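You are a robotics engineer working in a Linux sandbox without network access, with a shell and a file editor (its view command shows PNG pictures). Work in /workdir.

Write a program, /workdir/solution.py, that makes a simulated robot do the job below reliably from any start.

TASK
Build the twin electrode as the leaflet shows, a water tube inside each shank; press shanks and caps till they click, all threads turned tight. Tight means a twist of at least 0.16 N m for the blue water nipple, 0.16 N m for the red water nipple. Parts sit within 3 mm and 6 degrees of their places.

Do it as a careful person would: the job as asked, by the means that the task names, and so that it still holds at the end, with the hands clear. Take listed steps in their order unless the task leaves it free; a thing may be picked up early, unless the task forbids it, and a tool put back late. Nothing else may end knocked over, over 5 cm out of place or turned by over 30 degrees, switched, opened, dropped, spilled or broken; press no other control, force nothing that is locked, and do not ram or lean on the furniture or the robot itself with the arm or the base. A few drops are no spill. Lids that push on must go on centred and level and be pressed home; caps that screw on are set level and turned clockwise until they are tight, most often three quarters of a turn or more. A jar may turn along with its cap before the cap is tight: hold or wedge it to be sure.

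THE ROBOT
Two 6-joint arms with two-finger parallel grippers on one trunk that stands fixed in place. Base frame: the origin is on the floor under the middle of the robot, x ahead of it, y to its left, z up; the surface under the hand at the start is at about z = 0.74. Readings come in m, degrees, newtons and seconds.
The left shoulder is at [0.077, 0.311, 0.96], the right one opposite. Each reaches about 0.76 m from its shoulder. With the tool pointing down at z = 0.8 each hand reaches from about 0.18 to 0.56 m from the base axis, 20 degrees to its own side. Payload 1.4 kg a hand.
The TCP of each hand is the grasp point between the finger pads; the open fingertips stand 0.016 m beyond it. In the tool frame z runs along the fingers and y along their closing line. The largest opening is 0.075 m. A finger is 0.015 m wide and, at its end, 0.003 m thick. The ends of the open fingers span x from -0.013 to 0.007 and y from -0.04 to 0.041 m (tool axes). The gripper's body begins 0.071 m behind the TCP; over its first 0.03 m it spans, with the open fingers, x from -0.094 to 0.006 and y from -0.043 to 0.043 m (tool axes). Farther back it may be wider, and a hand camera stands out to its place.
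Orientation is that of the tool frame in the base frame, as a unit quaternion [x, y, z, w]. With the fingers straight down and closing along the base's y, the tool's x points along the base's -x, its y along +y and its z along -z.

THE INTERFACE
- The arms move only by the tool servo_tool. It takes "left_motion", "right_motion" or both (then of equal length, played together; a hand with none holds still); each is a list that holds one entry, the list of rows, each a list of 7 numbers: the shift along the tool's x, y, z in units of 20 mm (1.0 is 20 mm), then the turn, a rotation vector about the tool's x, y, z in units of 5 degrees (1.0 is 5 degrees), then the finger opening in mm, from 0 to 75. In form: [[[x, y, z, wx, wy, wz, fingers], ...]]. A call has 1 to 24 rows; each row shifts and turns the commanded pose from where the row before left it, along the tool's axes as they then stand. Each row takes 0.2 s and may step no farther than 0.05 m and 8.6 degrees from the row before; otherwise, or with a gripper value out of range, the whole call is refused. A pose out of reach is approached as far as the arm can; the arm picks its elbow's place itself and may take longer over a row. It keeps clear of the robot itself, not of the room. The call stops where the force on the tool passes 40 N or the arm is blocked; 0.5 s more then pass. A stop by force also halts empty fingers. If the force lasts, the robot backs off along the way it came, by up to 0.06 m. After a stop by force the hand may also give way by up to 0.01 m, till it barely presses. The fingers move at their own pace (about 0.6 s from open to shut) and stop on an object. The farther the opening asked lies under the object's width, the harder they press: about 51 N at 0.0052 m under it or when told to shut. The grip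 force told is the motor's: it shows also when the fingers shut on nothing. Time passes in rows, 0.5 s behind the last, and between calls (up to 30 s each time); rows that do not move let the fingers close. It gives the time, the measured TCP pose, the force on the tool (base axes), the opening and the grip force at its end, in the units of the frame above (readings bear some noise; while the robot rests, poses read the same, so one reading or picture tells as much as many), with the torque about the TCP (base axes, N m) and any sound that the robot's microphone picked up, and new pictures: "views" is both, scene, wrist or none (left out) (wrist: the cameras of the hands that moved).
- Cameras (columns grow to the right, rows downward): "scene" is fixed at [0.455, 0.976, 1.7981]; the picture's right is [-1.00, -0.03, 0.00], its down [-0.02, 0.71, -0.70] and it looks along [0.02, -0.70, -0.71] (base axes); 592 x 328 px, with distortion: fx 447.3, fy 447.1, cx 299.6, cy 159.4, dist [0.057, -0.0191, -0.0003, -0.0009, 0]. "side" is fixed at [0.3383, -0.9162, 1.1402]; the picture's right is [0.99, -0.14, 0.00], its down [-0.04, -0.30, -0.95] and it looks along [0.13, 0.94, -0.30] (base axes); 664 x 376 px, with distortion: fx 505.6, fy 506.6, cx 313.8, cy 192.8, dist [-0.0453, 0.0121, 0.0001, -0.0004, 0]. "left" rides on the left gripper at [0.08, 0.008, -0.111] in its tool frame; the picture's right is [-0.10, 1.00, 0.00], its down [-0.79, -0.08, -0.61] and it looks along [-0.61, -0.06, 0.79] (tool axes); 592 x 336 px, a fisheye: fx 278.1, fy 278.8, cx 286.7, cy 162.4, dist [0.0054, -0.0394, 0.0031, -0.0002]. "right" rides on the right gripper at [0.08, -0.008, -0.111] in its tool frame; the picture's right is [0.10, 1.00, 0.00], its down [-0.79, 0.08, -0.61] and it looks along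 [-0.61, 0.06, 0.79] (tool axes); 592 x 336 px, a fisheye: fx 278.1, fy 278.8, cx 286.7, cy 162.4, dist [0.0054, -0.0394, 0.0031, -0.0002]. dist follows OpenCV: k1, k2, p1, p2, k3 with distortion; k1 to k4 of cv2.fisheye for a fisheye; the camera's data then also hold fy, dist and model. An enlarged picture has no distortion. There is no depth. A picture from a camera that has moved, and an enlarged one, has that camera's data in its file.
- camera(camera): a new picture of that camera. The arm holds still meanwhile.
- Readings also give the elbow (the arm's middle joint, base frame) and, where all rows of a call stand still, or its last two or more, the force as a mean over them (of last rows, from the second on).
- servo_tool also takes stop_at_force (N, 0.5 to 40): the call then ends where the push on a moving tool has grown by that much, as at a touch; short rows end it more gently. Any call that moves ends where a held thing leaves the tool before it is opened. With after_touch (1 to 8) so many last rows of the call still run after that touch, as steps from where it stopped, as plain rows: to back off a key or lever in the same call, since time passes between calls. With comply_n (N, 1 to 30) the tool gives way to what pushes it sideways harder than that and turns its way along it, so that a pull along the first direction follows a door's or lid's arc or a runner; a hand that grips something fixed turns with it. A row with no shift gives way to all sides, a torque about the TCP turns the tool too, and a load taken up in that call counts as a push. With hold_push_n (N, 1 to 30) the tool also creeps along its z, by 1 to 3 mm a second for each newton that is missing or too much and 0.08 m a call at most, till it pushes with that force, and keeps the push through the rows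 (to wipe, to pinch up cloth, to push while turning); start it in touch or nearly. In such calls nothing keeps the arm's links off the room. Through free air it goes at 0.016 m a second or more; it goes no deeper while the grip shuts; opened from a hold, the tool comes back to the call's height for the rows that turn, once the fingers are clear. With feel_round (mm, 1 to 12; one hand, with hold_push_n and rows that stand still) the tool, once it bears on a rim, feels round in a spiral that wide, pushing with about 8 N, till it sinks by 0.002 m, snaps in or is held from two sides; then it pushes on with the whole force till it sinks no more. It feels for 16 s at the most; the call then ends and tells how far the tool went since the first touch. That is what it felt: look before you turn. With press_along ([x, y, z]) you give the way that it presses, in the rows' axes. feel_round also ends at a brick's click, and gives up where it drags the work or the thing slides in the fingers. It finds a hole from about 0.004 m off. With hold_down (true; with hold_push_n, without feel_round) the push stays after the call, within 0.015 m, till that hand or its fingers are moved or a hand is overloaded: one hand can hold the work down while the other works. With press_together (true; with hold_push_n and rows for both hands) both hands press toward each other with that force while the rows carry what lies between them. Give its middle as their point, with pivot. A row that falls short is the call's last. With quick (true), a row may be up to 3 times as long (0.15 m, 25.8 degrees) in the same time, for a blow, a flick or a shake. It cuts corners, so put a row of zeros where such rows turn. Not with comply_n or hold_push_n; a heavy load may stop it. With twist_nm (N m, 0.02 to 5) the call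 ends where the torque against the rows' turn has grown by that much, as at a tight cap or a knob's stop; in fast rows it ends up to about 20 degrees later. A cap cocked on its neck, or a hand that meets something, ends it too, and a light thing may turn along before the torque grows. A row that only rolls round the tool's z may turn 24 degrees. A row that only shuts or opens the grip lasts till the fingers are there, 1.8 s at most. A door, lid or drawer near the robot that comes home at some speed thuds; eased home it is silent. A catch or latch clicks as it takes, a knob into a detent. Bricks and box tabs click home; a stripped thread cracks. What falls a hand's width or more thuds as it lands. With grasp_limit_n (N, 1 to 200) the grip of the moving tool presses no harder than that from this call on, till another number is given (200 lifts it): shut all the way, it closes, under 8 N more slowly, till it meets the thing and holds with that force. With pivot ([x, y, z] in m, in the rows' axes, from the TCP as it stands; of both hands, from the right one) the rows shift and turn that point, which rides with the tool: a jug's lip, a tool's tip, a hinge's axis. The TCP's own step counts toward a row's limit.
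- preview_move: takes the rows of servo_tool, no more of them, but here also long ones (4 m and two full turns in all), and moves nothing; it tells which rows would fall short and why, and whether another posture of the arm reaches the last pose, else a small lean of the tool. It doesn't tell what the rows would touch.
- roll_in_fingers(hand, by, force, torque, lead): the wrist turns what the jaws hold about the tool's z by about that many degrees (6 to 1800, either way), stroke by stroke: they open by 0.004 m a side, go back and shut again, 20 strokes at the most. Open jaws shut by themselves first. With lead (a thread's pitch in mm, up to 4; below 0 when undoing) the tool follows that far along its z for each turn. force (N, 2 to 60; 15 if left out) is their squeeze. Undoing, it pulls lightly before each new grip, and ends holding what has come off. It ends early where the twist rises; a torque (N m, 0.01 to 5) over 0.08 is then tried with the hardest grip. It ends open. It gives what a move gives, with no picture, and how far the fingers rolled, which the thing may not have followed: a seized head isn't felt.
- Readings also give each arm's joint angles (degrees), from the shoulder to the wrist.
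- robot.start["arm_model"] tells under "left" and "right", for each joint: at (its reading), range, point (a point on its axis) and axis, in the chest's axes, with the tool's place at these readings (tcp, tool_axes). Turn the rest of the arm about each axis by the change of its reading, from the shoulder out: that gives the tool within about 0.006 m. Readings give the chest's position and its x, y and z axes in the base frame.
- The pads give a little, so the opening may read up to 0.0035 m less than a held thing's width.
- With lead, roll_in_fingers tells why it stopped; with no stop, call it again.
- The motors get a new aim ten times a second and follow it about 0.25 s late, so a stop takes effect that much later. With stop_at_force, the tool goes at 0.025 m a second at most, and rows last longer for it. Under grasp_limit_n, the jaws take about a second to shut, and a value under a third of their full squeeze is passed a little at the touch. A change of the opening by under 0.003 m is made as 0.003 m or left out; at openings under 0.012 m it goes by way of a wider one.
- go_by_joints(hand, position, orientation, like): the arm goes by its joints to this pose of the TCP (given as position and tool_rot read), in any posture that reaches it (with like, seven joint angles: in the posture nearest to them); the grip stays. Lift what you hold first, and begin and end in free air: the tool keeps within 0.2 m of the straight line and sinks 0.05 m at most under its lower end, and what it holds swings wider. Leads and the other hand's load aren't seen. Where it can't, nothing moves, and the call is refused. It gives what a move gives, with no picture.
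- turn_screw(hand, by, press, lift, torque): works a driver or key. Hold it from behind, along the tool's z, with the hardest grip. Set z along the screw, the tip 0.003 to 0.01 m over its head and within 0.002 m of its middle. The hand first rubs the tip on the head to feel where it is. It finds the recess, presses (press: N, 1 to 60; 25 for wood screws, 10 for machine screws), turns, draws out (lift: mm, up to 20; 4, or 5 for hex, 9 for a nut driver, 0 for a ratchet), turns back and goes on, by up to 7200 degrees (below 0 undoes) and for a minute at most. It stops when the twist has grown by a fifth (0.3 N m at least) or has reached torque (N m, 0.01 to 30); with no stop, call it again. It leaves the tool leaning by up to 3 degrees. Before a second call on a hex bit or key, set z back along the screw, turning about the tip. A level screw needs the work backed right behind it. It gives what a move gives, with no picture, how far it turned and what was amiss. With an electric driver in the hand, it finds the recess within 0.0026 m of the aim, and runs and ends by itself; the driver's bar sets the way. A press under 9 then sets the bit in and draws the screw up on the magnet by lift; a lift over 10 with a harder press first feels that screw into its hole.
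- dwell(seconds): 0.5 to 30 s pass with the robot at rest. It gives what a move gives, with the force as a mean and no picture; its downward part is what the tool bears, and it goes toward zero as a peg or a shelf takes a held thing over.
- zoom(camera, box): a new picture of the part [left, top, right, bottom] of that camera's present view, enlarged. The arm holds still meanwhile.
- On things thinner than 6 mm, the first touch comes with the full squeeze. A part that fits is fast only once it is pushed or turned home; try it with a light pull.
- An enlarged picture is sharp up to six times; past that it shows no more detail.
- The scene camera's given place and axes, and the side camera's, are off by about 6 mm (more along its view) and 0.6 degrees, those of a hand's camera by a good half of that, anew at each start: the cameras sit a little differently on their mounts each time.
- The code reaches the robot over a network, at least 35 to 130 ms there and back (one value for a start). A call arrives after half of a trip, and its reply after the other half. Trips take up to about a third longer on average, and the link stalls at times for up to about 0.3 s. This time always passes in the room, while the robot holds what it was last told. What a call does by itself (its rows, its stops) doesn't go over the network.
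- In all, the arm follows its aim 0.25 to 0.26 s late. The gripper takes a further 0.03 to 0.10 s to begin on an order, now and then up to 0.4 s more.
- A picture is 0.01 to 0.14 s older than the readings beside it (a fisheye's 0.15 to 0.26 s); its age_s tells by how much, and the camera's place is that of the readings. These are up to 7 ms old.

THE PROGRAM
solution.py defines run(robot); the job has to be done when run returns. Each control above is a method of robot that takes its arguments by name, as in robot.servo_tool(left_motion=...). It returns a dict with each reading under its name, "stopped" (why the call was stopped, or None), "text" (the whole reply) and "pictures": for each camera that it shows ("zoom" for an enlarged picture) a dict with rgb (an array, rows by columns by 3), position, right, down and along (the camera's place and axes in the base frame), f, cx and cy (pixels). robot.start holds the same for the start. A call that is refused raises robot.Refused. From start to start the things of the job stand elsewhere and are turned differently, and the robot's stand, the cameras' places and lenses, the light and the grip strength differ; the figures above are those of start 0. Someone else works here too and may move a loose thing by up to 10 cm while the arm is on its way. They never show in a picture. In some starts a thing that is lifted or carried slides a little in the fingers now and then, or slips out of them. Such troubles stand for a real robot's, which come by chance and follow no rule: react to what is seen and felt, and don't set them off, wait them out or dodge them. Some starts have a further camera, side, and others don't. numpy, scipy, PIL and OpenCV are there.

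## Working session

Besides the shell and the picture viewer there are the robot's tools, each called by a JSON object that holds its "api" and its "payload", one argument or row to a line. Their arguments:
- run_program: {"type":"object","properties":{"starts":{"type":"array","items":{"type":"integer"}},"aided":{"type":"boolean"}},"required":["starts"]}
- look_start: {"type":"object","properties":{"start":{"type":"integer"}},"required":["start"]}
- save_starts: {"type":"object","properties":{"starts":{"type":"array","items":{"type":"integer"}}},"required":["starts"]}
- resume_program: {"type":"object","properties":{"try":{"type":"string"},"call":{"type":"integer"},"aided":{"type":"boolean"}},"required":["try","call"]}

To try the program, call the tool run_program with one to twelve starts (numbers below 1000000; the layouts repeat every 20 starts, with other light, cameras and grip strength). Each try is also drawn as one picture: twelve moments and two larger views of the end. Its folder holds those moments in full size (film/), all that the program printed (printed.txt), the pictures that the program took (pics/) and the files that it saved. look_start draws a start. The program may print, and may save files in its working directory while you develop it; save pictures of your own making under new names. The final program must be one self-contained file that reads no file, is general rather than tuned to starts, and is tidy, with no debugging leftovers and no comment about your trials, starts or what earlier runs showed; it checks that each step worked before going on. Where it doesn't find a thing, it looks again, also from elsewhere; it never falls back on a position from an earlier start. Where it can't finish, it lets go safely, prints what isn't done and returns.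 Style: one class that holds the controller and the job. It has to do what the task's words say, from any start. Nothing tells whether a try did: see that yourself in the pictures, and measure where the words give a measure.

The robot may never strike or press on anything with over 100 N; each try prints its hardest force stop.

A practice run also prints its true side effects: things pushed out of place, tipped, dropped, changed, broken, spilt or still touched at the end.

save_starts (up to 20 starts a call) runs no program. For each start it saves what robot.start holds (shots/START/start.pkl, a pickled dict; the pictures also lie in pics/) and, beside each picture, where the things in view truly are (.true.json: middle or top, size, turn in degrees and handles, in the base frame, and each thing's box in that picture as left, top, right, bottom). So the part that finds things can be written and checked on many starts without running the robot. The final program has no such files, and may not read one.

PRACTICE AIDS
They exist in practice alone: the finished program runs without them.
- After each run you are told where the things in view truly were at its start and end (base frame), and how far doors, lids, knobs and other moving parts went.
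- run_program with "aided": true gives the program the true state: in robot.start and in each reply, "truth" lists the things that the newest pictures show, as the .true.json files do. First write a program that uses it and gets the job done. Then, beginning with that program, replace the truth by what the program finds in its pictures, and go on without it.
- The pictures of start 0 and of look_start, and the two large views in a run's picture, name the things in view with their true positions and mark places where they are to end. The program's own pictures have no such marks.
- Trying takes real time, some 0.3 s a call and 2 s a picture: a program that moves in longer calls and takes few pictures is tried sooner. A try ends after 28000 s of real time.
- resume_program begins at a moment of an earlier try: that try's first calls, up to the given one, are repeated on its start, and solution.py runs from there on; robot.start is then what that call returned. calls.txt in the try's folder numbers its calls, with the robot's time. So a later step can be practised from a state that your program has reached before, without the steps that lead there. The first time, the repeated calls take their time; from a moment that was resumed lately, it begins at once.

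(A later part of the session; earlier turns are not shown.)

```bash
cd /workdir; wc -l src/*.py; cat src/40_plan.py
```

```text
   152 src/00_head.py
   121 src/05_shapes.py
   281 src/10_motion.py
   229 src/20_see.py
   158 src/25_calibrate.py
   151 src/30_find.py
   204 src/35_locate.py
   266 src/40_plan.py
   396 src/50_handle.py
   143 src/60_job.py
     4 src/90_run.py
  2105 total

    # ------------------------------------------------------------------ choosing grips

    def upright(self, part, height):
        """A part's pose over its hole, with its lower end at a height."""
        return self.holder.pose @ pose((0, HOLES[part.hole], height))

    @staticmethod
    def hover(part):
        """The height from which a part is lowered into its place."""
        return max(part.gates[0], HOLDER_TOP) + 20

    def strain(self, arm, *tools):
        """A cost that rises as the joints near their ends at any of some poses, or of some arrays of poses."""
        slack = np.min([self.slack(arm, tool) for tool in tools], axis=0)
        return np.where(slack > 2, 20 / (np.abs(slack) + 1), np.inf)

    def crowding(self, room, tool, opening, least=1):
        """A cost that rises as the open hand, coming along its axis to a pose, nears an obstacle."""
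        gap = self.clearance(room, tool, opening)
        if gap > least:
            gap = min(gap + 2, *(self.clearance(room, tool @ pose((0, 0, -back)), opening) for back in (18, APPROACH)))
        return 8 / gap if gap > 1 else 16 - 8 * gap if gap > least else math.inf

    def holds_from(self, arm, part, tools, costs, tilts):
        """The holds within reach among tool poses whose TCP is on a part's axis, drawn back to clear the table.

        Holds like those that have been tried in vain cost more.
        """
        rise = tools[:, 2]
        lowest = rise[:, 3] + 16 * rise[:, 2] - 6 * np.abs(rise[:, 0]) - (part.width / 2 + 5) * np.abs(rise[:, 1])
        depths = np.maximum(part.depth, (1.2 - lowest) / np.maximum(-rise[:, 2], 0.1))
        tools = tools.copy()
        tools[:, :3, 3] -= depths[:, None] * tools[:, :3, 2]
        costs = (costs + 0.3 * (depths - part.depth) + 5 * np.abs(rise[:, 1])
                 + self.strain(arm, tools, tools @ pose((0, 0, -APPROACH)), pose((0, 0, 15)) @ tools))
        for tried in part.tried:
            near = np.linalg.norm((tools - tried)[:, :3, 3], axis=1) < 20
            costs += 3 * (near & (tools[:, :3, 2] @ tried[:3, 2] > 0.9))
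        usable = (costs < np.inf) & (depths < 15.5) & (rise[:, 2] < -0.5)
        return [Record(arm=arm, tool=tools[k], cost=costs[k], tilt=tilts[k], depth=depths[k])
                for k in np.flatnonzero(usable)]

    def square_holds(self, arm, part, place):
        """The holds that shut squarely on a part at a pose."""
        tilts = np.tile(TILTS, 24)
        tools = place @ pose((0, 0, part.hold)) @ euler('ZY', range(0, 360, 15), 180 - np.array(TILTS))
        tools = tools @ pose((PAD, 0, 0))
        return self.holds_from(arm, part, tools, ((tilts - 18) / 50) ** 2, tilts)

    def rough_holds(self, arm, part):
        """The holds that are good enough to shift a part; the fingers may turn it as they shut."""
        axis, holds = part.pose[:3, 2], []
        turns = euler('ZYZ', bearing(axis) + np.arange(0, 360, 12), 180 - np.r_[-24, -12, 0, 10, 18:55:3],
                      (0, -15, 15, -30, 30, -45, 45, -65, 65, -90, 90))
        skews = np.arcsin(np.minimum(1, np.abs(turns[:, :3, 1] @ axis))) / RAD
        most = 25 if abs(axis[2]) > 0.9 else 60 if part.length > 60 else 90
        ends = {part.length - 16: 1.5, 10: 1.5, part.length - 3: 4} if part.kind == 'shank' else {}
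        for height, cost in {part.hold: 0, **ends}.items():
            costs = np.where(skews <= most, np.minimum(skews / 15, 4), np.inf) + cost
            holds += self.holds_from(arm, part, pose(apply(part.pose, (0, 0, height))) @ turns, costs, skews)
        return holds

    def best_hold(self, part, place, holds):
        """The cheapest of some holds once the surroundings are counted in, with the opening that suits them."""
        rooms = {name: self.obstacles(arm, [part]) for name, arm in self.arms.items()}
        best = Record(total=math.inf)
        for hold in sorted(holds, key=lambda hold: hold.cost):
            if hold.cost + 2.5 > best.total:
                break
            if self.clearance(rooms[hold.arm.name], hold.tool, part.width + 6) < 1:
                continue
            skin = apply(inverse(hold.tool) @ place, part.shape.skin)
            for opening in np.minimum(part.width + np.array([6, 11, 18, 30, 45]), 75):
                play = min(self.distance(self.hand_shape(opening), skin + (0, 0, back)) for back in (0, 10))
                if play > 2:
                    total = hold.cost + 12 / min(play, 9) + self.crowding(rooms[hold.arm.name], hold.tool, opening)
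                    if total < best.total:
                        best, hold.total, hold.opening = hold, total, opening
                    if total == math.inf or play > 8:
                        break
        return best

    def watching(self, arm, part, tools, moments):
        """The best tool pose for the other hand's camera, with its cost.

        It keeps clear of an arm at some tool poses and sees a part's foot at moments, which are (tool, part) poses.
        """
        other, held = self.other(arm), moments[0][0]
        room, things = self.obstacles(other, [part]), [thing for thing in self.things() if thing is not part]
        room.balls = np.vstack([self.arm_balls(arm, self.angles_for(arm, tool)) for tool in (held, *tools)])
        feet = [self.upright(part, max(place[2, 3], HOLDER_TOP + 5)) for _, place in moments]
        target = np.mean([apply(foot, (0, 0, 8)) for foot in feet], axis=0)
        first, options = unit(target - self.camera_pose(arm.name, held)[:3, 3]), []
        distances = 220, 270, 330, 400, 480, 570
        for turn, dip, distance in itertools.product(range(-105, 106, 15), (48, 61, 74), distances):
            tool = self.viewpoint(other, target, self.outward(other, target) + turn, dip, distance, 20)
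            eye = self.camera_pose(other.name, tool)[:3, 3]
            aside = abs(unit((target - eye)[:2]) @ unit(held[:2, 1]))
            cost = distance / 150 + 3 * (unit(target - eye) @ first) ** 2 + 8 * (1 - aside) ** 2
            options.append((cost + self.strain(other, tool), tool, eye))
        best, rim = Record(cost=22.0, tool=None), turned((-4, 14), (4, 14), (12, 14), (22, 14), sides=8)
        for cost, tool, eye in sorted(options, key=lambda option: option[0]):
            for (held, _), foot in zip(moments, feet):
                if cost < best.cost:
                    hand = Record(shape=self.hand_shape(part.width), pose=held)
                    balls = self.arm_balls(arm, self.angles_for(arm, held))[:6]
                    cost += 14 / len(feet) * (1 - self.in_sight(eye, apply(foot, rim), [hand], balls, things).mean())
            if cost < best.cost and self.clearance(room, tool, 75, arm=other) > 25:
                best = Record(cost=cost, tool=tool)
        return best

    def masked(self, arm, part, tool, place):
        """How much of a held part other things hide from the camera of the hand that holds it."""
        points = apply(place, part.shape.skin)
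        things = [thing for thing in self.things() if thing is not part]
        seen = self.in_sight(self.camera_pose(arm.name, tool)[:3, 3], points, [], np.zeros((0, 4)), things)
        return 1 - seen[points[:, 2] > HOLDER_TOP].mean()

    def setting(self, arm, part, in_hand, watched=False):
        """The best way to set in a part that is held like this: its cost, the part's turn and the watcher's pose."""
        room, turns = self.obstacles(arm, [part]), np.arange(0, 360, 10)
        heights = self.hover(part), *np.add(part.gates, 3), part.seat if 'cap' in part.kind else part.release
        spins = euler('ZY', turns, [0])
        tools = np.array([self.upright(part, height) @ spins @ inverse(in_hand) for height in heights])
        costs, best = self.strain(arm, *tools, tools[-1] @ pose((0, 0, -APPROACH))), Record(cost=math.inf)
        for k in np.argsort(costs):
            if costs[k] + 0.5 >= best.cost:
                break
            cost = costs[k] + max(self.crowding(room, tool, part.width + 10, 1 - 4 * watched) for tool in tools[:, k])
            if cost < best.cost:
                moments = [(tool, tool @ in_hand) for tool in tools[1:-1, k]]
                cost += 5 * self.masked(arm, part, *moments[-1]) if watched else 0
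                watcher = self.watching(arm, part, tools[:, k], moments) if watched else Record(cost=0.0, tool=None)
                if cost + max(watcher.cost - 2.5, 0) < best.cost:
                    best = Record(cost=cost + max(watcher.cost - 2.5, 0), turn=turns[k], watcher=watcher)
        return best

    def useful_holds(self, part, place, known):
        """The holds of a part at a pose with which it can also be set in; known keeps the costs of setting in."""
        holds = [hold for arm in self.arms.values() for hold in self.square_holds(arm, part, place)]
        for hold in holds:
            key = hold.arm.name, hold.tilt, round(hold.depth / 2)
            if key not in known:
                known[key] = self.setting(hold.arm, part, inverse(hold.tool) @ place).cost
            hold.cost += known[key]
        return [hold for hold in holds if hold.cost < math.inf]

    def free_spots(self, part):
        """Places before the holder where a part can lie in any direction, each with a cost."""
        room = self.obstacles(self.arms['left'], [part])
        spots = apply(self.holder.pose, list(itertools.product(range(-240, -79, 32), range(-360, 361, 40), [0])))
        gaps = [np.linalg.norm(spot[:2] - room.points[:, :2], axis=1).min() - part.length / 2 for spot in spots]
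        return [(spot, 20 / (gap - 15)) for spot, gap in zip(spots, gaps) if gap > 20 and spot[0] > 220]

    @staticmethod
    def squared(tool, part):
        """How a part lies in the hand once the fingers have shut on it at a pose, centred it and turned it square."""
        held = inverse(tool) @ part.pose
        axis = held[:3, 2]
        point = apply(held, (0, 0, np.clip(-held[:3, 3] @ axis, 0, part.length)))
        if abs(axis[1]) > 0.8 and part.length < 60:
            point, goal = apply(held, part.shape.centre), np.array([0, np.sign(axis[1]), 0])
        else:
            goal = unit(axis * (1, 0, 1))
        return about(point, (0, -point[1], 0), unit(np.cross(axis, goal)) * math.acos(min(axis @ goal, 1)) / RAD) @ held

    def ways_to_lay(self, part, in_hand):
        """Tool poses that bring a held part down over the origin, each with a cost and the tilt that the part takes."""
        tools = [leaning((0, 0, 0), 0, tilt) for tilt in range(-30, 51, 2)]
        for rest in {tilt for tilt in part.tilts + part.fallen if tilt in (0, 90, 93)}:
            options = []
            for tool in tools:
                place = tool @ in_hand
                miss = abs(math.acos(np.clip(place[2, 2], -1, 1)) / RAD - rest)
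                lowest = apply(place, part.shape.skin)[:, 2].min()
                drop = max(0, lowest + 1 - apply(tool, self.hand_shape(part.width + 14).skin)[:, 2].min())
                cost = miss / 8 + drop / 2 + (tool[0, 2] - 0.2) ** 2 + 3 * (rest not in part.tilts[:1])
                if miss < (45 if rest else 15):
                    options.append((cost, pose((*-apply(place, part.shape.centre)[:2], drop - lowest)) @ tool, rest))
            yield from sorted(options, key=lambda option: option[0])[:1]

    def better_place(self, arm, part, in_hand, known):
        """The tool pose at which to lay down a held part so that it can then be taken and set in, or None."""
        options, spots = [], self.free_spots(part)
        for (cost, laid, tilt), (spot, crowded), turn in itertools.product(self.ways_to_lay(part, in_hand), spots,
                                                                           range(-180, 180, 30)):
            tool = pose(spot, (0, 0, turn)) @ laid
            cost += crowded + np.linalg.norm(spot - part.pose[:3, 3]) / 250
            cost += self.strain(arm, tool, tool @ pose((0, 0, -APPROACH)))
            if cost < math.inf:
                place = self.resting_pose(part, spot, bearing((tool @ in_hand)[:3, 2]), tilt)
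                onward = min((option.cost for option in self.useful_holds(part, place, known)), default=20)
                options.append((cost + onward, tool, place))
        room, best, found = self.obstacles(arm, [part]), math.inf, None
        for cost, tool, place in sorted(options, key=lambda option: option[0])[:150]:
            cost += self.crowding(room, tool, part.width + 16) if cost + 3 < best else math.inf
            if cost + 2 < best:
                onward = self.best_hold(part, place, self.useful_holds(part, place, known))
                cost += min(onward.total - onward.cost, 10) if onward.total < math.inf else 10
                best, found = (cost, tool) if cost < best else (best, found)
        return found

    def plan(self, part):
        """How to take a part: a hold, which is direct if the part can go straight in with it."""
        hold = self.best_hold(part, part.pose, self.useful_holds(part, part.pose, {}))
        hold.direct = True
        if hold.total > 14 and (part.tilts or hold.total == math.inf):
            holds = [hold for arm in self.arms.values() for hold in self.rough_holds(arm, part)]
            rough = self.best_hold(part, part.pose, holds)
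            if rough.total < hold.total - 4 - 6 * part.moves:
                hold, rough.direct = rough, False
        return hold

    @staticmethod
    def awkwardness(room, part, place):
        """A cost that rises where a part lies far from both shoulders or close to something."""
        point = apply(place, (0, 0, part.hold))
        reach = min(np.linalg.norm((point - shoulder)[:2]) for shoulder in SHOULDERS.values())
        gap = np.linalg.norm((room.points - point)[:, :2], axis=1).min() - part.width / 2
        return max(0, reach - 620) / 2 + 300 / (max(gap, 0) + 12)

    def shifts(self, part):
        """The pushes that better a part's place: where the fingertips start, their way, the new pose and a cost."""
        room, centre = self.obstacles(self.arms['left'], [part]), apply(part.pose, part.shape.centre)
        least = min(self.gap(room, part.shape, pose((0, 0, 3)) @ part.pose), 2) - 2
        heights = (part.length / 2,) + (6, part.length - 6) * int(part.length > 30)
        for height, direction in itertools.product(heights, ring(1, 0, sides=24)):
            point, way = apply(part.pose, (0, 0, height)), 45 * direction
            skin = apply(part.pose, part.shape.skin) - point
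            lead = -(skin @ direction)[np.abs(np.cross(skin, direction)[:, 2]) < 8].min()
            turn = np.cross(point - centre, way)[2] / ((part.length / 3.5) ** 2 + (point - centre) @ (point - centre))
            midway, place = (about(point, share * way, (0, 0, share * turn / RAD)) @ part.pose for share in (0.3, 1))
            cost = self.awkwardness(room, part, place) - self.awkwardness(room, part, part.pose)
            free = min(self.gap(room, part.shape, pose((0, 0, 3)) @ at) for at in (midway, place)) > least
            if lead < 24 and cost < -1.5 and free:
                yield (point - (lead + 13) * direction) * (1, 1, 0), way + 8 * direction, place, cost

    def best_push(self, part):
        """The best stroke of the shut fingers that shifts a part to where it is easier to grip.

        The fingers should neither push with their slanted edge nor hang over the part.
        """
        turns = euler('ZYZ', range(0, 360, 12), 180 - np.array([-24, 0, 20, 35, 44, 50, 54, 58]), range(-75, 76, 25))
        turns[:, :3, 3] = turns[:, :3, 2] * (-11, -11, -16) + np.outer(np.abs(turns[:, 2, :2]) @ (6, 3), (0, 0, 1))
        options, levels = [], (3, 6, 9, 14.5)
        for (start, way, place, cost), level, arm in itertools.product(self.shifts(part), levels, self.arms.values()):
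            tools, slants = pose(start + (0, 0, level)) @ turns, np.minimum(unit(way) @ turns[:, :3, (0, 2)], 0)
            costs = cost + level / 4 + 12 * (slants ** 2).sum(axis=1)
            costs += self.strain(arm, tools, pose(STEP_UP) @ tools @ pose((0, 0, -APPROACH)), pose(way) @ tools)
            options += [Record(arm=arm, tool=pose(STEP_UP) @ tools[k], cost=costs[k], way=way, place=place, opening=0.0)
                        for k in np.flatnonzero((costs < math.inf) & (level < part.width - 5))]
        rooms = {name: (self.obstacles(arm), self.obstacles(arm, [part])) for name, arm in self.arms.items()}
        best = Record(total=math.inf)
        for push in sorted(options, key=lambda push: push.cost)[:40000]:
            if push.cost + 1.5 > best.total:
                break
            (before, after), low = rooms[push.arm.name], pose(-STEP_UP) @ push.tool
            gap = self.clearance(before, low, 0)
            if gap > 2 and push.cost + 10 / gap < best.total and self.crowding(before, push.tool, 0) < 2:
                gap = min(gap, *(self.clearance(after, pose(share * push.way) @ low, 0) for share in (0.3, 0.6, 1)))
                push.total = push.cost + 10 / gap if gap > 2 else math.inf
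                best = min(best, push, key=lambda push: push.total)
        if best.total == math.inf:
            raise RuntimeError(f'the {part.name} can be neither gripped nor pushed where it lies')
        return best
```

```bash
cd /workdir; cat src/00_head.py src/05_shapes.py src/10_motion.py
```

```text
"""Builds the twin electrode with two soft arms, guided by their cameras.

Lengths are in mm and angles in degrees. The world frame is the base frame, moved up to the table top.
A pose is a 4 x 4 matrix. A part's frame has its origin in the middle of its lower end and z along its axis.
"""
import itertools
import math
import re
from types import SimpleNamespace as Record

import cv2
import numpy as np
from scipy.optimize import least_squares
from scipy.spatial import ConvexHull
from scipy.spatial.transform import Rotation

RAD = math.pi / 180
TABLE = np.array([0.0, 0.0, 740.0])
HANDS = ('left', 'right')

# The arm: for each joint its place in the frame of the joint before, and its axis.
SHOULDERS = {'left': (60, 300, 220), 'right': (60, -300, 220)}
JOINTS = (((0, 0, 0), 2), ((20, 0, 0), 1), ((0, 0, 264), 1), ((-60, 0, 245), 1), ((0, 0, 74), 0), ((0, 0, 0), 2))
TCP = np.array([44.0, 0.0, 166.3])
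LOWEST = np.array([-120, -60, 32, -83, -83, -113])
HIGHEST = np.array([120, 110, 168, 83, 83, 113])
STIFFNESS = np.array([75, 75, 80, 14, 14, 14]) * 1000 * RAD     # N mm per degree
SHAKE = np.array([0.6, 1, -1, 1, 1, 1])       # a way to shake the joints that moves the TCP little
MOST_TRIM = np.array([12, 12, 12, 3, 3, 3])

# The grip. TILTS are the angles that the fingers may make with a part's axis.
TILTS = (-58, -50, -42, -34, -20, -10, 0, 10, 18, 26, 34, 42, 48, 53, 57, 63, 70, 80, 90)
PAD = 2.5               # how far the middle of the finger pads lies beside the TCP
APPROACH = 40.0         # the straight way along the fingers, to a part and away from it
STEP_UP = np.array([0.0, 0.0, 15.0])

# The holder, in its own frame: x away from the robot, y toward the blue end.
HOLDER_TOP = 52.0
HOLES = {'blue': 90.0, 'long': 33.0, 'short': -33.0, 'red': -90.0}

# Each colour as a few shades: mean and spread of log(R/G), log(B/G) and log(G), taken relative to the green table.
SHADES = {
    'table': (((0.02, 0.01, -0.1), (0.05, 0.04, 0.3)), ((0.04, 0.01, -0.6), (0.07, 0.05, 0.35))),
    'red': (((1.25, 0.02, -0.85), (0.35, 0.11, 0.45)), ((1.75, -0.3, -1.65), (0.35, 0.18, 0.4))),
    'blue': (((-0.35, 0.73, -0.75), (0.2, 0.18, 0.4)), ((-0.05, 0.7, -0.2), (0.12, 0.14, 0.3))),
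    'brass': (((0.5, -0.45, -0.4), (0.12, 0.18, 0.75)), ((0.27, -0.57, -0.6), (0.11, 0.2, 0.35)),
              ((0.75, -0.85, -0.5), (0.13, 0.3, 0.35))),
    'copper': (((0.58, 0.06, -0.3), (0.09, 0.05, 0.4)), ((0.3, -0.08, -0.6), (0.15, 0.07, 0.3)),
               ((0.4, 0.13, 0.3), (0.09, 0.05, 0.25)), ((0.85, -0.08, -1.1), (0.25, 0.1, 0.6))),
    'bronze': (((0.8, -0.25, -0.2), (0.09, 0.08, 0.25)), ((0.7, -0.35, -0.7), (0.25, 0.12, 0.3)),
               ((0.52, -0.06, 0.1), (0.16, 0.11, 0.35))),
    'white': (((0.34, 0.18, 0.2), (0.05, 0.04, 0.35)), ((0.23, 0.09, -0.4), (0.07, 0.05, 0.5))),
    'black': (((0.36, 0.25, -0.9), (0.05, 0.05, 0.35)), ((0.1, 0.08, -1.5), (0.17, 0.11, 0.45)),
              ((0.32, 0.2, -0.3), (0.05, 0.04, 0.4))),
}


def pose(shift=(0, 0, 0), turn=(0, 0, 0)):
    """The pose with this place and this rotation vector."""
    matrix = np.eye(4)
    matrix[:3, :3] = cv2.Rodrigues(np.array(turn, float) * RAD)[0]
    matrix[:3, 3] = shift
    return matrix


def inverse(matrix):
    result = np.eye(4)
    result[:3, :3] = matrix[:3, :3].T
    result[:3, 3] = -matrix[:3, 3] @ matrix[:3, :3]
    return result


def apply(matrix, points):
    return np.asarray(points, float) @ matrix[:3, :3].T + matrix[:3, 3]


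def turn_of(matrix):
    return Rotation.from_matrix(matrix[:3, :3]).as_rotvec() / RAD


def about(point, shift=(0, 0, 0), turn=(0, 0, 0)):
    """The motion that turns about a point and then shifts."""
    return pose(np.add(point, shift), turn) @ pose(np.negative(point))


def leaning(place, heading, tilt):
    """The tool pose whose fingers point down, swung by tilt toward heading, with the camera underneath."""
    return pose(place, (0, 0, heading)) @ pose(turn=(0, 180 - tilt, 0))


def euler(axes, *angles):
    """The rotations about some moving axes for all combinations of their angles, as poses."""
    turns = Rotation.from_euler(axes, list(itertools.product(*angles)), degrees=True).as_matrix()
    poses = np.tile(np.eye(4), (len(turns), 1, 1))
    poses[:, :3, :3] = turns
    return poses


def bearing(vector):
    return math.atan2(vector[1], vector[0]) / RAD


def unit(vector):
    return vector / (np.linalg.norm(vector, axis=-1, keepdims=True) + 1e-12)


def ring(radius, z, y=0.0, sides=32):
    angle = np.arange(sides) * 2 * np.pi / sides
    return np.c_[radius * np.cos(angle), y + radius * np.sin(angle), np.full(sides, z)]


def turned(*profile, sides=32):
    """The corners of a convex body of revolution, from (height, radius) pairs."""
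    return np.vstack([ring(radius, z, sides=sides) for z, radius in profile])


def box(xs, ys, zs, chamfer=0.0):
    cut = np.array([chamfer, -chamfer])
    return np.array([*itertools.product(xs + cut, ys, zs), *itertools.product(xs, ys + cut, zs)], float)


def solid(pieces, marks=(), spacing=2.0):
    """A shape made of convex (colour, corners) pieces, with their planes and with points along all edges.

    marks are (closed line, normal) pairs: rims of holes and borders of labels on the faces.
    """
    planes, lines = [], []
    for index, (_, corners) in enumerate(pieces):
        hull = ConvexHull(corners)
        planes.append(np.unique(hull.equations.round(5), axis=0))
        normal = hull.equations[:, :3]
        for face, corner in zip(*np.nonzero(hull.neighbors > np.arange(len(normal))[:, None])):
            other = hull.neighbors[face, corner]
            cosine = normal[face] @ normal[other]
            if cosine < 0.9999:
                ends = corners[np.delete(hull.simplices[face], corner)]
                lines.append([*ends[0], *ends[1], *normal[face], *normal[other], cosine < 0.72, index])
    for loop, normal in marks:
        lines += [[*a, *b, *normal, *normal, True, -1] for a, b in zip(loop, np.roll(loop, 1, axis=0))]
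    lines = np.array(lines, float)
    counts = np.ceil(np.linalg.norm(lines[:, 3:6] - lines[:, :3], axis=1) / spacing).astype(int)
    share = np.concatenate([(np.arange(count) + 0.5) / count for count in counts])[:, None]
    lines = np.repeat(lines, counts, axis=0)
    points = lines[:, :3] * (1 - share) + lines[:, 3:6] * share
    corners = np.vstack([corners for _, corners in pieces])
    centre = (corners.min(0) + corners.max(0)) / 2
    skin = np.vstack([corners, points])
    skin = skin[np.unique(np.round(skin / (2 * spacing)), axis=0, return_index=True)[1]]
    return Record(pieces=pieces, planes=np.vstack(planes), starts=np.cumsum([0] + [len(p) for p in planes[:-1]]),
                  points=points, tangents=unit(lines[:, 3:6] - lines[:, :3]), normals=lines[:, 6:12].reshape(-1, 2, 3),
                  crease=lines[:, 12] > 0, piece=lines[:, 13].astype(int), sharp=np.ones(len(points), bool), skin=skin,
                  spare=0.0, centre=centre, radius=np.linalg.norm(corners - centre, axis=1).max())


class TwinElectrode:
    """The controller of both arms and the job that they do."""

    # ------------------------------------------------------------------ what is known beforehand

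    def __init__(self, robot):
        self.robot = robot
        self.troubles = RuntimeError, ValueError, cv2.error, robot.Refused
        self.cameras = {name: Record(name=name, lens=picture, mount=self.given_pose(picture), error=np.zeros(6),
                                     tcps=[])
                        for name, picture in robot.start['pictures'].items()}
        self.arms = {name: Record(name=name, offsets=np.zeros(6), trim=np.zeros(6), bias=np.zeros(3), opening=75.0,
                                  load=None, stopped=False) for name in HANDS}
        self.sound = None
        self.read(robot.start)
        for arm in self.arms.values():
            arm.aim = arm.reading
            camera = self.cameras[arm.name]
            camera.mount = inverse(arm.reading) @ camera.mount
        self.hand_shapes = {}
        self.holder = Record(name='holder', shape=self.holder_shape(), pose=None)
        trunk = [('dark', box((0, 162), (-425, 425), (45, 125))), ('dark', box((0, 112), (-355, 355), (125, 400)))]
        self.trunk = Record(name='trunk', shape=solid(trunk, spacing=10), pose=pose())
        self.leaflet = Record(name='leaflet', shape=self.leaflet_shape(), pose=None)
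        block = solid([('black', box((-25, 25), (-75, 75), (0, 21), 4))], spacing=3)
        self.blocks = [Record(name='block', kind='block', model='block', shape=block, colour='black', area=7500,
                              width=30, length=60, spin=5, tilts=(0,), pose=None, state='loose', support=0.0)
                       for _ in range(2)]
        self.parts = self.part_list()
        self.sightings, self.finds = [], []
        self.ground, self.unseen = np.zeros((0, 3)), np.zeros(0)

    @staticmethod
    def leaflet_shape():
        sheet = [(x + back, y, z) for x, z in ((0, 0), (151, 260)) for y in (-212, 212) for back in (0, 3)]
        stand = [(x, y, z) for x, z in ((5, 0), (125, 205), (198, 0)) for y in (-203, 203)]
        shape = solid([('paper', np.array(sheet, float)), ('paper', np.array(stand, float))], spacing=5)
        shape.sharp = shape.piece == 0
        return shape

    @staticmethod
    def holder_shape():
        up, front = (0, 0, 1), (-1, 0, 0)
        marks = [(ring(6.3 if abs(y) > 50 else 9.0, HOLDER_TOP, y), up) for y in HOLES.values()]
        marks += [(ring(radius, HOLDER_TOP, HOLES['blue']), up) for radius in (14.2, 18.0)]
        marks += [(np.array([(-30, y - 18, 30.7), (-30, y + 18, 30.7), (-30, y + 18, 44.7), (-30, y - 18, 44.7)]),
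                   front) for y in HOLES.values()]
        pieces = [('orange', box((-30, 30), (-115, 115), (12, HOLDER_TOP), 4)),
                  ('steel', box((-45, 45), (-139, 139), (0, 12)))]
        bolt = turned((12, 6.2), (17, 6.2), sides=12)
        pieces += [('steel', bolt + (x, y, 0)) for x in (-34, 34) for y in (-128, 128)]
        shape = solid(pieces, marks, spacing=3)
        shape.sharp = shape.piece < 2
        return shape

    @staticmethod
    def part_list():
        """The twelve loose parts in the leaflet's order.

        tilts: the ways it is laid out on the table; fallen: the further ways it may land if it slips from the fingers.
        width and hold: diameter and height of the place to grip. depth: how far the TCP stays before that place.
        gates, release, rest and seat: the heights of its lower end where it has to pass into or over something, where
        it is let go, where it comes to rest by itself, and at home. spin: how far its turn about its axis is fitted.
        """
        def add(name, kind, pieces, bores=(), spin=0.01, weight=0.0, fallen=(), **facts):
            length = max(corners[:, 2].max() for _, corners in pieces)
            facts.setdefault('release', facts['rest'])
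            shape = solid(pieces, [(ring(radius, length * end), (0, 0, 2 * end - 1)) for end, radius in bores])
            parts.append(Record(name=name, kind=kind, hole=name.split()[0], shape=shape, length=length, spin=spin,
                                model=kind if kind in ('sleeve', 'cap') else name, colour=pieces[len(pieces) // 2][0],
                                area=length * facts['width'], weight=weight, fallen=fallen, pose=None, state='loose',
                                support=0.0, moves=0, presses=0, tried=[], **facts))

        parts, sizes = [], (('long', 98), ('short', 74))
        for colour in ('blue', 'red'):
            add(f'{colour} water nipple', 'nipple',
                [('brass', turned((0, 4.9), (2.2, 5.6), (10, 5.6))), (colour, turned((10, 12.6), (24, 12.6))),
                 ('brass', turned((24, 5.2), (38.3, 5.2), (40, 4.1)))],
                tilts=(90, 117, 55), width=26, hold=19, depth=10, gates=(52,), rest=48, seat=42)
        for colour in ('blue', 'red'):
            add(f'{colour} dust cap', 'dust cap', [(colour, turned((0, 9), (19, 9), (20, 8)))], [(0, 5.2)],
                tilts=(0,), fallen=(90, 180), width=18, hold=14, depth=8, gates=(82,), rest=78, seat=66)
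        for size, length in sizes:
            add(f'{size} water tube', 'tube', [('brass', turned((0, 4), (length - 4, 4)))],
                tilts=(), fallen=(90,), width=8, hold=length - 20, depth=4, gates=(36,), rest=20, seat=20)
        for size, length in sizes:
            nut = apply(pose(turn=(0, 0, 30)), turned((14, 14.4), (26, 14.4), sides=6))
            add(f'{size} shank', 'shank',
                [('copper', turned((0, 7.3), (1, 8.2), (14, 8.8))), ('copper', nut),
                 ('copper', turned((26, 10), (length - 12, 10), (length - 10, 8))),
                 ('copper', turned((length - 10, 5.4), (length, 5.4)))], spin=6, weight=length / 50,
                tilts=(93,), width=20, hold=46, depth=6, gates=(length + 16, 52), rest=39.5, seat=38)
        for size, length in sizes:
            add(f'{size} shank\'s sleeve', 'sleeve', [('white', turned((0, 14), (24, 14)))], [(0, 10.4), (1, 10.4)],
                tilts=(0,), fallen=(90,), width=28, hold=16, depth=8, gates=(length + 28,), release=length + 17,
                rest=64, seat=64)
        for size, length in sizes:
            add(f'{size} shank\'s welding cap', 'cap',
                [('bronze', turned((0, 8), (13.5, 8), (16, 7.1), (18, 5.6), (20, 3)))], [(0, 6.5), (1, 3.1)],
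                tilts=(90,), fallen=(0, 116), width=16, hold=10, depth=10, gates=(length + 38,), rest=length + 36,
                seat=length + 28)
        return parts

    def hand_shape(self, opening):
        """The gripper with its camera, in the tool frame."""
        opening = round(opening)
        if opening not in self.hand_shapes:
            # Cuts across a finger: z, then its span in x, then its span in y beyond half the opening.
            cuts = ((16, (-6, 5.7), (0, 2.8)), (-12, (-28.2, 6.6), (0, 7)), (-33, (-46, 6.6), (1.6, 15.7)),
                    (-56, (-92, 6.6), (2, 25)), (-66, (-92, 6.6), (2, 25)))
            pieces = [np.array([(x, side * (opening / 2 + y), z) for z, xs, ys in pair for x in xs for y in ys])
                      for pair in zip(cuts, cuts[1:]) for side in (-1, 1)]
            pieces += [box((-100, 9), (-49, 49), (-90, -58)), turned((-200, 36), (-88, 36), sides=8) + (-44, 0, 0),
                       box((-15, 66), (-14, 14), (-132, -112)), box((74, 99), (-20, 20), (-134, -108))]
            shape = solid([('dark', corners) for corners in pieces], spacing=3)
            shape.sharp = (shape.points[:, 2] > -32) & (np.abs(shape.points[:, 2] + 12) > 0.1)
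            shape.spare = np.clip(shape.skin[:, 2], 0, 6)
            self.hand_shapes[opening] = shape
        return self.hand_shapes[opening]

    # ------------------------------------------------------------------ kinematics

    @staticmethod
    def frames(arm, angles):
        """The frames of the six joints and of the tool."""
        frame, chain = pose(SHOULDERS[arm.name]), []
< truncated 47 characters > angles):
            frame = frame @ pose(shift, np.eye(3)[axis] * angle)
            chain.append(frame)
        return chain + [frame @ pose(TCP)]

    def tool_at(self, arm, angles):
        return self.frames(arm, angles)[-1]

    @staticmethod
    def angles_for(arm, tool):
        """The joint angles for one or many tool poses; the elbow is straight where a pose lies too far away."""
        x, y, z = (tool[..., :3, 3] - tool[..., :3, :3] @ TCP - SHOULDERS[arm.name]).T
        swing = np.arctan2(y, x)
        cos, sin = np.cos(swing), np.sin(swing)
        across = cos * tool[..., 1, :].T - sin * tool[..., 0, :].T
        pitch = np.arctan2(cos * tool[..., 0, 2] + sin * tool[..., 1, 2], tool[..., 2, 2]) % (2 * np.pi)
        out, up = np.hypot(x, y) - 20 - 74 * np.sin(pitch), z - 74 * np.cos(pitch)
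        upper, fore = 264, math.hypot(60, 245)
        bend = np.arccos(np.clip((out ** 2 + up ** 2 - upper ** 2 - fore ** 2) / (2 * upper * fore), -1, 1))
        shoulder = np.arctan2(out, up) - np.arctan2(fore * np.sin(bend), upper + fore * np.cos(bend))
        elbow = bend + math.atan2(60, 245)
        return np.array([swing, shoulder, elbow, pitch - shoulder - elbow, -np.arcsin(np.clip(across[2], -1, 1)),
                         np.arctan2(across[0], across[1])]).T / RAD

    def slack(self, arm, tool):
        """How many degrees the joints stay inside their ranges at one or many true tool poses."""
        angles = self.angles_for(arm, tool)
        read = angles - arm.offsets
        return np.minimum(np.minimum(angles, read) - LOWEST, HIGHEST - np.maximum(angles, read)).min(axis=-1)

    # ------------------------------------------------------------------ moving

    def read(self, reply):
        """Takes in the readings of a reply. An arm's bias is what its camera has shown of their error at this spot."""
        self.reply = reply
        for name, arm in self.arms.items():
            arm.reading = pose(np.multiply(reply[name + '_position'], 1000) - TABLE)
            arm.reading[:3, :3] = Rotation.from_quat(reply[name + '_tool_rot']).as_matrix()
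            arm.angles = self.angles_for(arm, arm.reading) + arm.offsets
            arm.pose = pose(arm.bias) @ self.tool_at(arm, arm.angles)
            arm.width = reply[name + '_width'] * 1000
            arm.force, arm.moment = (np.array(reply[name + key]) for key in ('_ft_force', '_moment'))
            if arm.load:
                arm.load.pose = arm.pose @ arm.load.in_hand

    def listen(self, reply):
        """Keeps the last sound of a push fit: 'snap' as it goes home, 'pop' as it comes loose."""
        for sound in re.findall(r'\b(pop|snap|click)\b', reply['text']):
            self.sound = 'pop' if sound == 'pop' else 'snap'
        return reply

    def send(self, arm, targets, **options):
        """Steps the tool through poses given as the robot reads them. Returns why it stopped early, or None.

        Fast joints would leave the true hand behind its readings, so steps that turn a joint far are divided.
        """
        way = [arm.aim, *targets]
        counts = np.abs(np.diff(self.angles_for(arm, np.array(way)), axis=0))[:, :3].max(axis=1) / 7
        targets = [step for a, b, count in zip(way, way[1:], counts) for step in self.between(a, b, 48, 8.4, count)]
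        for first in range(0, len(targets), 24):
            way = [arm.aim, *targets[first:first + 24]]
            steps = [inverse(a) @ b for a, b in zip(way, way[1:])]
            rows = [[*(step[:3, 3] / 20).tolist(), *(turn_of(step) / 5).tolist(), float(arm.opening)] for step in steps]
            self.read(self.listen(self.robot.servo_tool(**{arm.name + '_motion': [rows]}, views='none', **options)))
            arm.aim = way[-1]
            stop = self.reply['stopped'] or next((key for key in self.reply if 'out of reach' in key), None)
            if stop:
                arm.aim, arm.stopped = arm.reading, True
                return stop
        return None

    def move(self, arm, targets, **options):
        """Like send, for a way that must not end early."""
        stop = self.send(arm, targets, **options)
        if stop:
            raise RuntimeError(f'the {arm.name} arm was stopped: {stop}')

    @staticmethod
    def between(start, end, stride, swing=8.0, least=1):
        """Poses along the straight way from start to end, without start."""
        shift, turn = end[:3, 3] - start[:3, 3], turn_of(inverse(start) @ end)
        count = math.ceil(max(np.linalg.norm(shift) / stride, np.linalg.norm(turn) / swing, least, 1))
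        return [pose(shift * k / count) @ start @ pose(turn=turn * k / count) for k in range(1, count + 1)]

    def aim_for(self, arm, tool, push=0.0):
        """The pose to ask for, so that the soft joints bear their load at a true pose and push down with a force."""
        angles, point = self.angles_for(arm, pose(-arm.bias) @ tool), apply(tool, (0, 0, 10))
        force = (0, 0, (arm.load.weight if arm.load else 0) - push)
        torques = [np.cross(frame[:3, axis], point - frame[:3, 3]) @ force
                   for frame, (_, axis) in zip(self.frames(arm, angles), JOINTS)]
        aim = self.tool_at(arm, angles - arm.offsets + torques / STIFFNESS)
        return about(aim[:3, 3], arm.trim[:3], arm.trim[3:]) @ aim

    def glide(self, arm, tool, stride=10.0):
        """Moves the tool straight to a true pose."""
        self.move(arm, self.between(arm.aim, self.aim_for(arm, tool), stride))

    def shake(self, arm, aim):
        """Goes to a pose as the robot reads it, with a fading shake that frees the joints from friction."""
        shakes = self.angles_for(arm, aim) + np.outer((0.5, -0.45, 0.4, -0.3, 0.2, -0.1, 0, 0), SHAKE)
        self.move(arm, self.between(arm.aim, aim, 6)[:-1] + [self.tool_at(arm, angles) for angles in shakes])

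    def settle(self, arm, tool, tolerance=0.5, tries=5, blocked=False):
        """Moves to a true pose nearby; what the tool misses is added to its aim as a trim.

        With blocked, something may hold the tool up, and its height is left as it comes.
        """
        if self.slack(arm, tool) < -10:
            raise RuntimeError(f'the {arm.name} arm does not reach that far')
        for _ in range(tries):
            self.shake(arm, self.aim_for(arm, tool))
            miss = np.r_[(tool - arm.pose)[:3, 3] * (1, 1, not blocked), turn_of(tool @ inverse(arm.pose))]
            if np.linalg.norm(miss[:3] * (1, 1, 0.5)) < tolerance:
                break
            arm.trim = np.clip(arm.trim + 0.7 * miss, -MOST_TRIM, MOST_TRIM)

    def settle_free(self, arm, tool):
        """Settles an empty hand in free air. What it misses there is the drift of the summed steps."""
        self.settle(arm, tool, 1.2, 3)
        arm.aim, arm.trim = about(arm.aim[:3, 3], -arm.trim[:3], -arm.trim[3:]) @ arm.aim, np.zeros(6)

    def take_stock(self, arm):
        """After a stop, or if the tool is far from its aim, learns in free air what the robot truly aims at."""
        if arm.stopped or np.linalg.norm((arm.aim - arm.reading)[:3, 3]) > 11:
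            self.shake(arm, arm.aim)
            arm.aim, arm.stopped = arm.reading, False

    def relax(self, arm):
        """Aims where the tool is, so that it presses no more."""
        self.send(arm, self.between(arm.aim, self.aim_for(arm, arm.pose), 10))

    def grip(self, arm, opening, **options):
        """Sets the fingers and waits until they are there."""
        arm.opening = min(75.0, opening)
        self.move(arm, [arm.aim] * 2, **options)

    def sweep(self, arm, start, end, stride, swing):
        """Joint angles along the way on which all joints turn evenly from start to end, without start."""
        count = 1
        while True:
            way = np.linspace(start, end, count + 1)
            tools = [self.tool_at(arm, angles) for angles in way]
            steps = [inverse(a) @ b for a, b in zip(tools, tools[1:])]
            over = max(np.abs(way[1] - way[0])[:3].max() / 6.9,
                       *(np.linalg.norm(step[:3, 3]) / stride for step in steps),
                       *(np.linalg.norm(turn_of(step)) / swing for step in steps))
            if over <= 1:
                return list(way[1:])
            count = math.ceil(count * over)

    def raised(self, arm, tool, height):
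        """Joint angles with the tool at least this high, and drawn in as far as that needs."""
        inward = unit(np.r_[np.subtract(SHOULDERS[arm.name], tool[:3, 3])[:2], 0])
        for pull in (0, 20, 50, 100, -50, -100):
            lifted = pose(inward * pull + (0, 0, height - tool[2, 3])) @ tool
            if height > tool[2, 3] and self.slack(arm, lifted) > -2:
                return self.angles_for(arm, lifted)
        return self.angles_for(arm, tool)

    def route(self, arm, tool, margin):
        """The corners of a low way to a true pose that keeps a margin to everything, or None."""
        room, opening, known = self.obstacles(arm), max(arm.width, arm.opening), {}

        def free(place):
            return self.clearance(room, place, opening, arm.load, arm)

        ends = [(place[:3, 3], free(place) - 2) for place in (arm.pose, tool)]

        def clear(place):
            allowed = [gap + 0.15 * max(0, np.linalg.norm(place[:3, 3] - at) - 30) for at, gap in ends]
            return free(place) >= min(margin, *allowed)

        def passable(start, end):
            key = *start, *end
            if key not in known:
                known[key] = all(clear(self.tool_at(arm, angles)) for angles in self.sweep(arm, start, end, 12, 5))
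            return known[key]

        home, heights = self.angles_for(arm, self.rest_pose(arm)), (0, 70, 110, 150, 190, 230, 280)
        for detour, height, *backs in itertools.product(([], [home]), heights, (0, 50), (0, 50)):
            first, last = (place @ pose((0, 0, -back)) for place, back in zip((arm.pose, tool), backs))
            if all(self.slack(arm, place) > 0 for place, back in zip((first, last), backs) if back):
                corners = [arm.angles, self.angles_for(arm, first), self.raised(arm, first, height), *detour,
                           self.raised(arm, last, height), self.angles_for(arm, last), self.angles_for(arm, tool)]
                legs = [(a, b) for a, b in zip(corners, corners[1:]) if np.abs(a - b).max() > 0.01]
                if all(passable(*leg) for leg in legs):
                    return [end for _, end in legs]
        return None

    def travel(self, arm, tool):
        """Takes the tool to a true pose, gently if it holds a part, and round whatever is in the way.

        The other arm makes room if it must.
        """
        other = self.other(arm)
        self.take_stock(arm)
        corners = self.route(arm, tool, 18) if self.apart(arm, tool, self.arm_balls(other, other.angles)) > 60 else None
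        if corners is None and not other.load:
            self.rest(other)
        for margin in (18, 10, 3):
            corners = self.route(arm, tool, margin) if corners is None else corners
        if corners is None:
            raise RuntimeError(f'the {arm.name} arm finds no free way')
        arm.trim, arm.bias = np.zeros(6), np.zeros(3)
        aims = [arm.aim] + [self.aim_for(arm, self.tool_at(arm, corner)) for corner in corners]
        corners = [self.angles_for(arm, aim) for aim in aims]
        pace = (16, 5) if arm.load else (40, 8)
        steps = [step for start, end in zip(corners, corners[1:]) for step in self.sweep(arm, start, end, *pace)]
        self.move(arm, [self.tool_at(arm, step) for step in steps])

    def other(self, arm):
        return self.arms[HANDS[arm.name == 'left']]

    @staticmethod
    def rest_pose(arm):
        side = 1 if arm.name == 'left' else -1
        return leaning((250, side * 370, 260), side * 20, 0)

    def resting(self, arm):
        return np.linalg.norm(arm.pose[:3, 3] - self.rest_pose(arm)[:3, 3]) < 30

    def rest(self, arm):
        if not self.resting(arm):
            self.travel(arm, self.rest_pose(arm))

    # ------------------------------------------------------------------ keeping clear

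    def things(self):
        """All things whose place is known."""
        things = self.holder, self.trunk, self.leaflet, *self.blocks, *self.parts
        return [thing for thing in things if thing.pose is not None]

    def arm_balls(self, arm, angles):
        """Balls (x, y, z, radius) that enclose the arm from the elbow to the fingertips."""
        chain = self.frames(arm, angles)
        balls = [(2, (0, 0, 0), 55), (2, (-55, 0, 70), 45), (2, (-60, 0, 150), 45), (3, (0, 0, 0), 55),
                 (4, (0, 0, 0), 45), (4, (-65, 0, 0), 48), (6, (-44, 0, -125), 40), (6, (-44, 0, -65), 72),
                 (6, (-12, 0, -15), 48), (6, (30, 0, -120), 22), (6, (87, 0, -120), 28)]
        return np.array([[*apply(chain[link], centre), radius] for link, centre, radius in balls])

    def obstacles(self, arm, without=()):
        """What an arm has to keep clear of."""
        things = [thing for thing in self.things() if thing is not arm.load and not any(thing is t for t in without)]
        other = self.other(arm)
        return Record(points=np.vstack([apply(thing.pose, thing.shape.skin) for thing in things]),
                      large=[(inverse(thing.pose), thing.shape) for thing in things if thing.shape.radius > 60],
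                      balls=self.arm_balls(other, other.angles))

    @staticmethod
    def distance(shape, points):
        """About how far the nearest of some points lies outside a shape, up to 40."""
        points = points[np.linalg.norm(points - shape.centre, axis=1) < shape.radius + 40]
        if not len(points):
            return 40.0
        heights = points @ shape.planes[:, :3].T + shape.planes[:, 3]
        return min(40.0, np.maximum.reduceat(heights, shape.starts, axis=1).min())

    def gap(self, room, shape, place):
        """How near a shape at a pose comes to the table and the obstacles."""
        skin = apply(place, shape.skin)
        return min((skin[:, 2] + shape.spare).min(), self.distance(shape, apply(inverse(place), room.points)),
                   *(self.distance(large, apply(back, skin)) for back, large in room.large))

    def clearance(self, room, tool, opening, load=None, arm=None):
        """How near the hand comes to anything; with load also the held part, with arm also to the other arm."""
        gap = self.gap(room, self.hand_shape(opening), tool)
        if load:
            gap = min(gap, self.gap(room, load.shape, tool @ load.in_hand))
        return min(gap, self.apart(arm, tool, room.balls)) if arm else gap

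    def apart(self, arm, tool, others):
        """How near an arm with its tool at a pose comes to the balls of the other arm."""
        balls = self.arm_balls(arm, self.angles_for(arm, tool))
        return (np.linalg.norm(balls[:, None, :3] - others[:, :3], axis=2) - balls[:, 3:] - others[:, 3]).min() - 10
```

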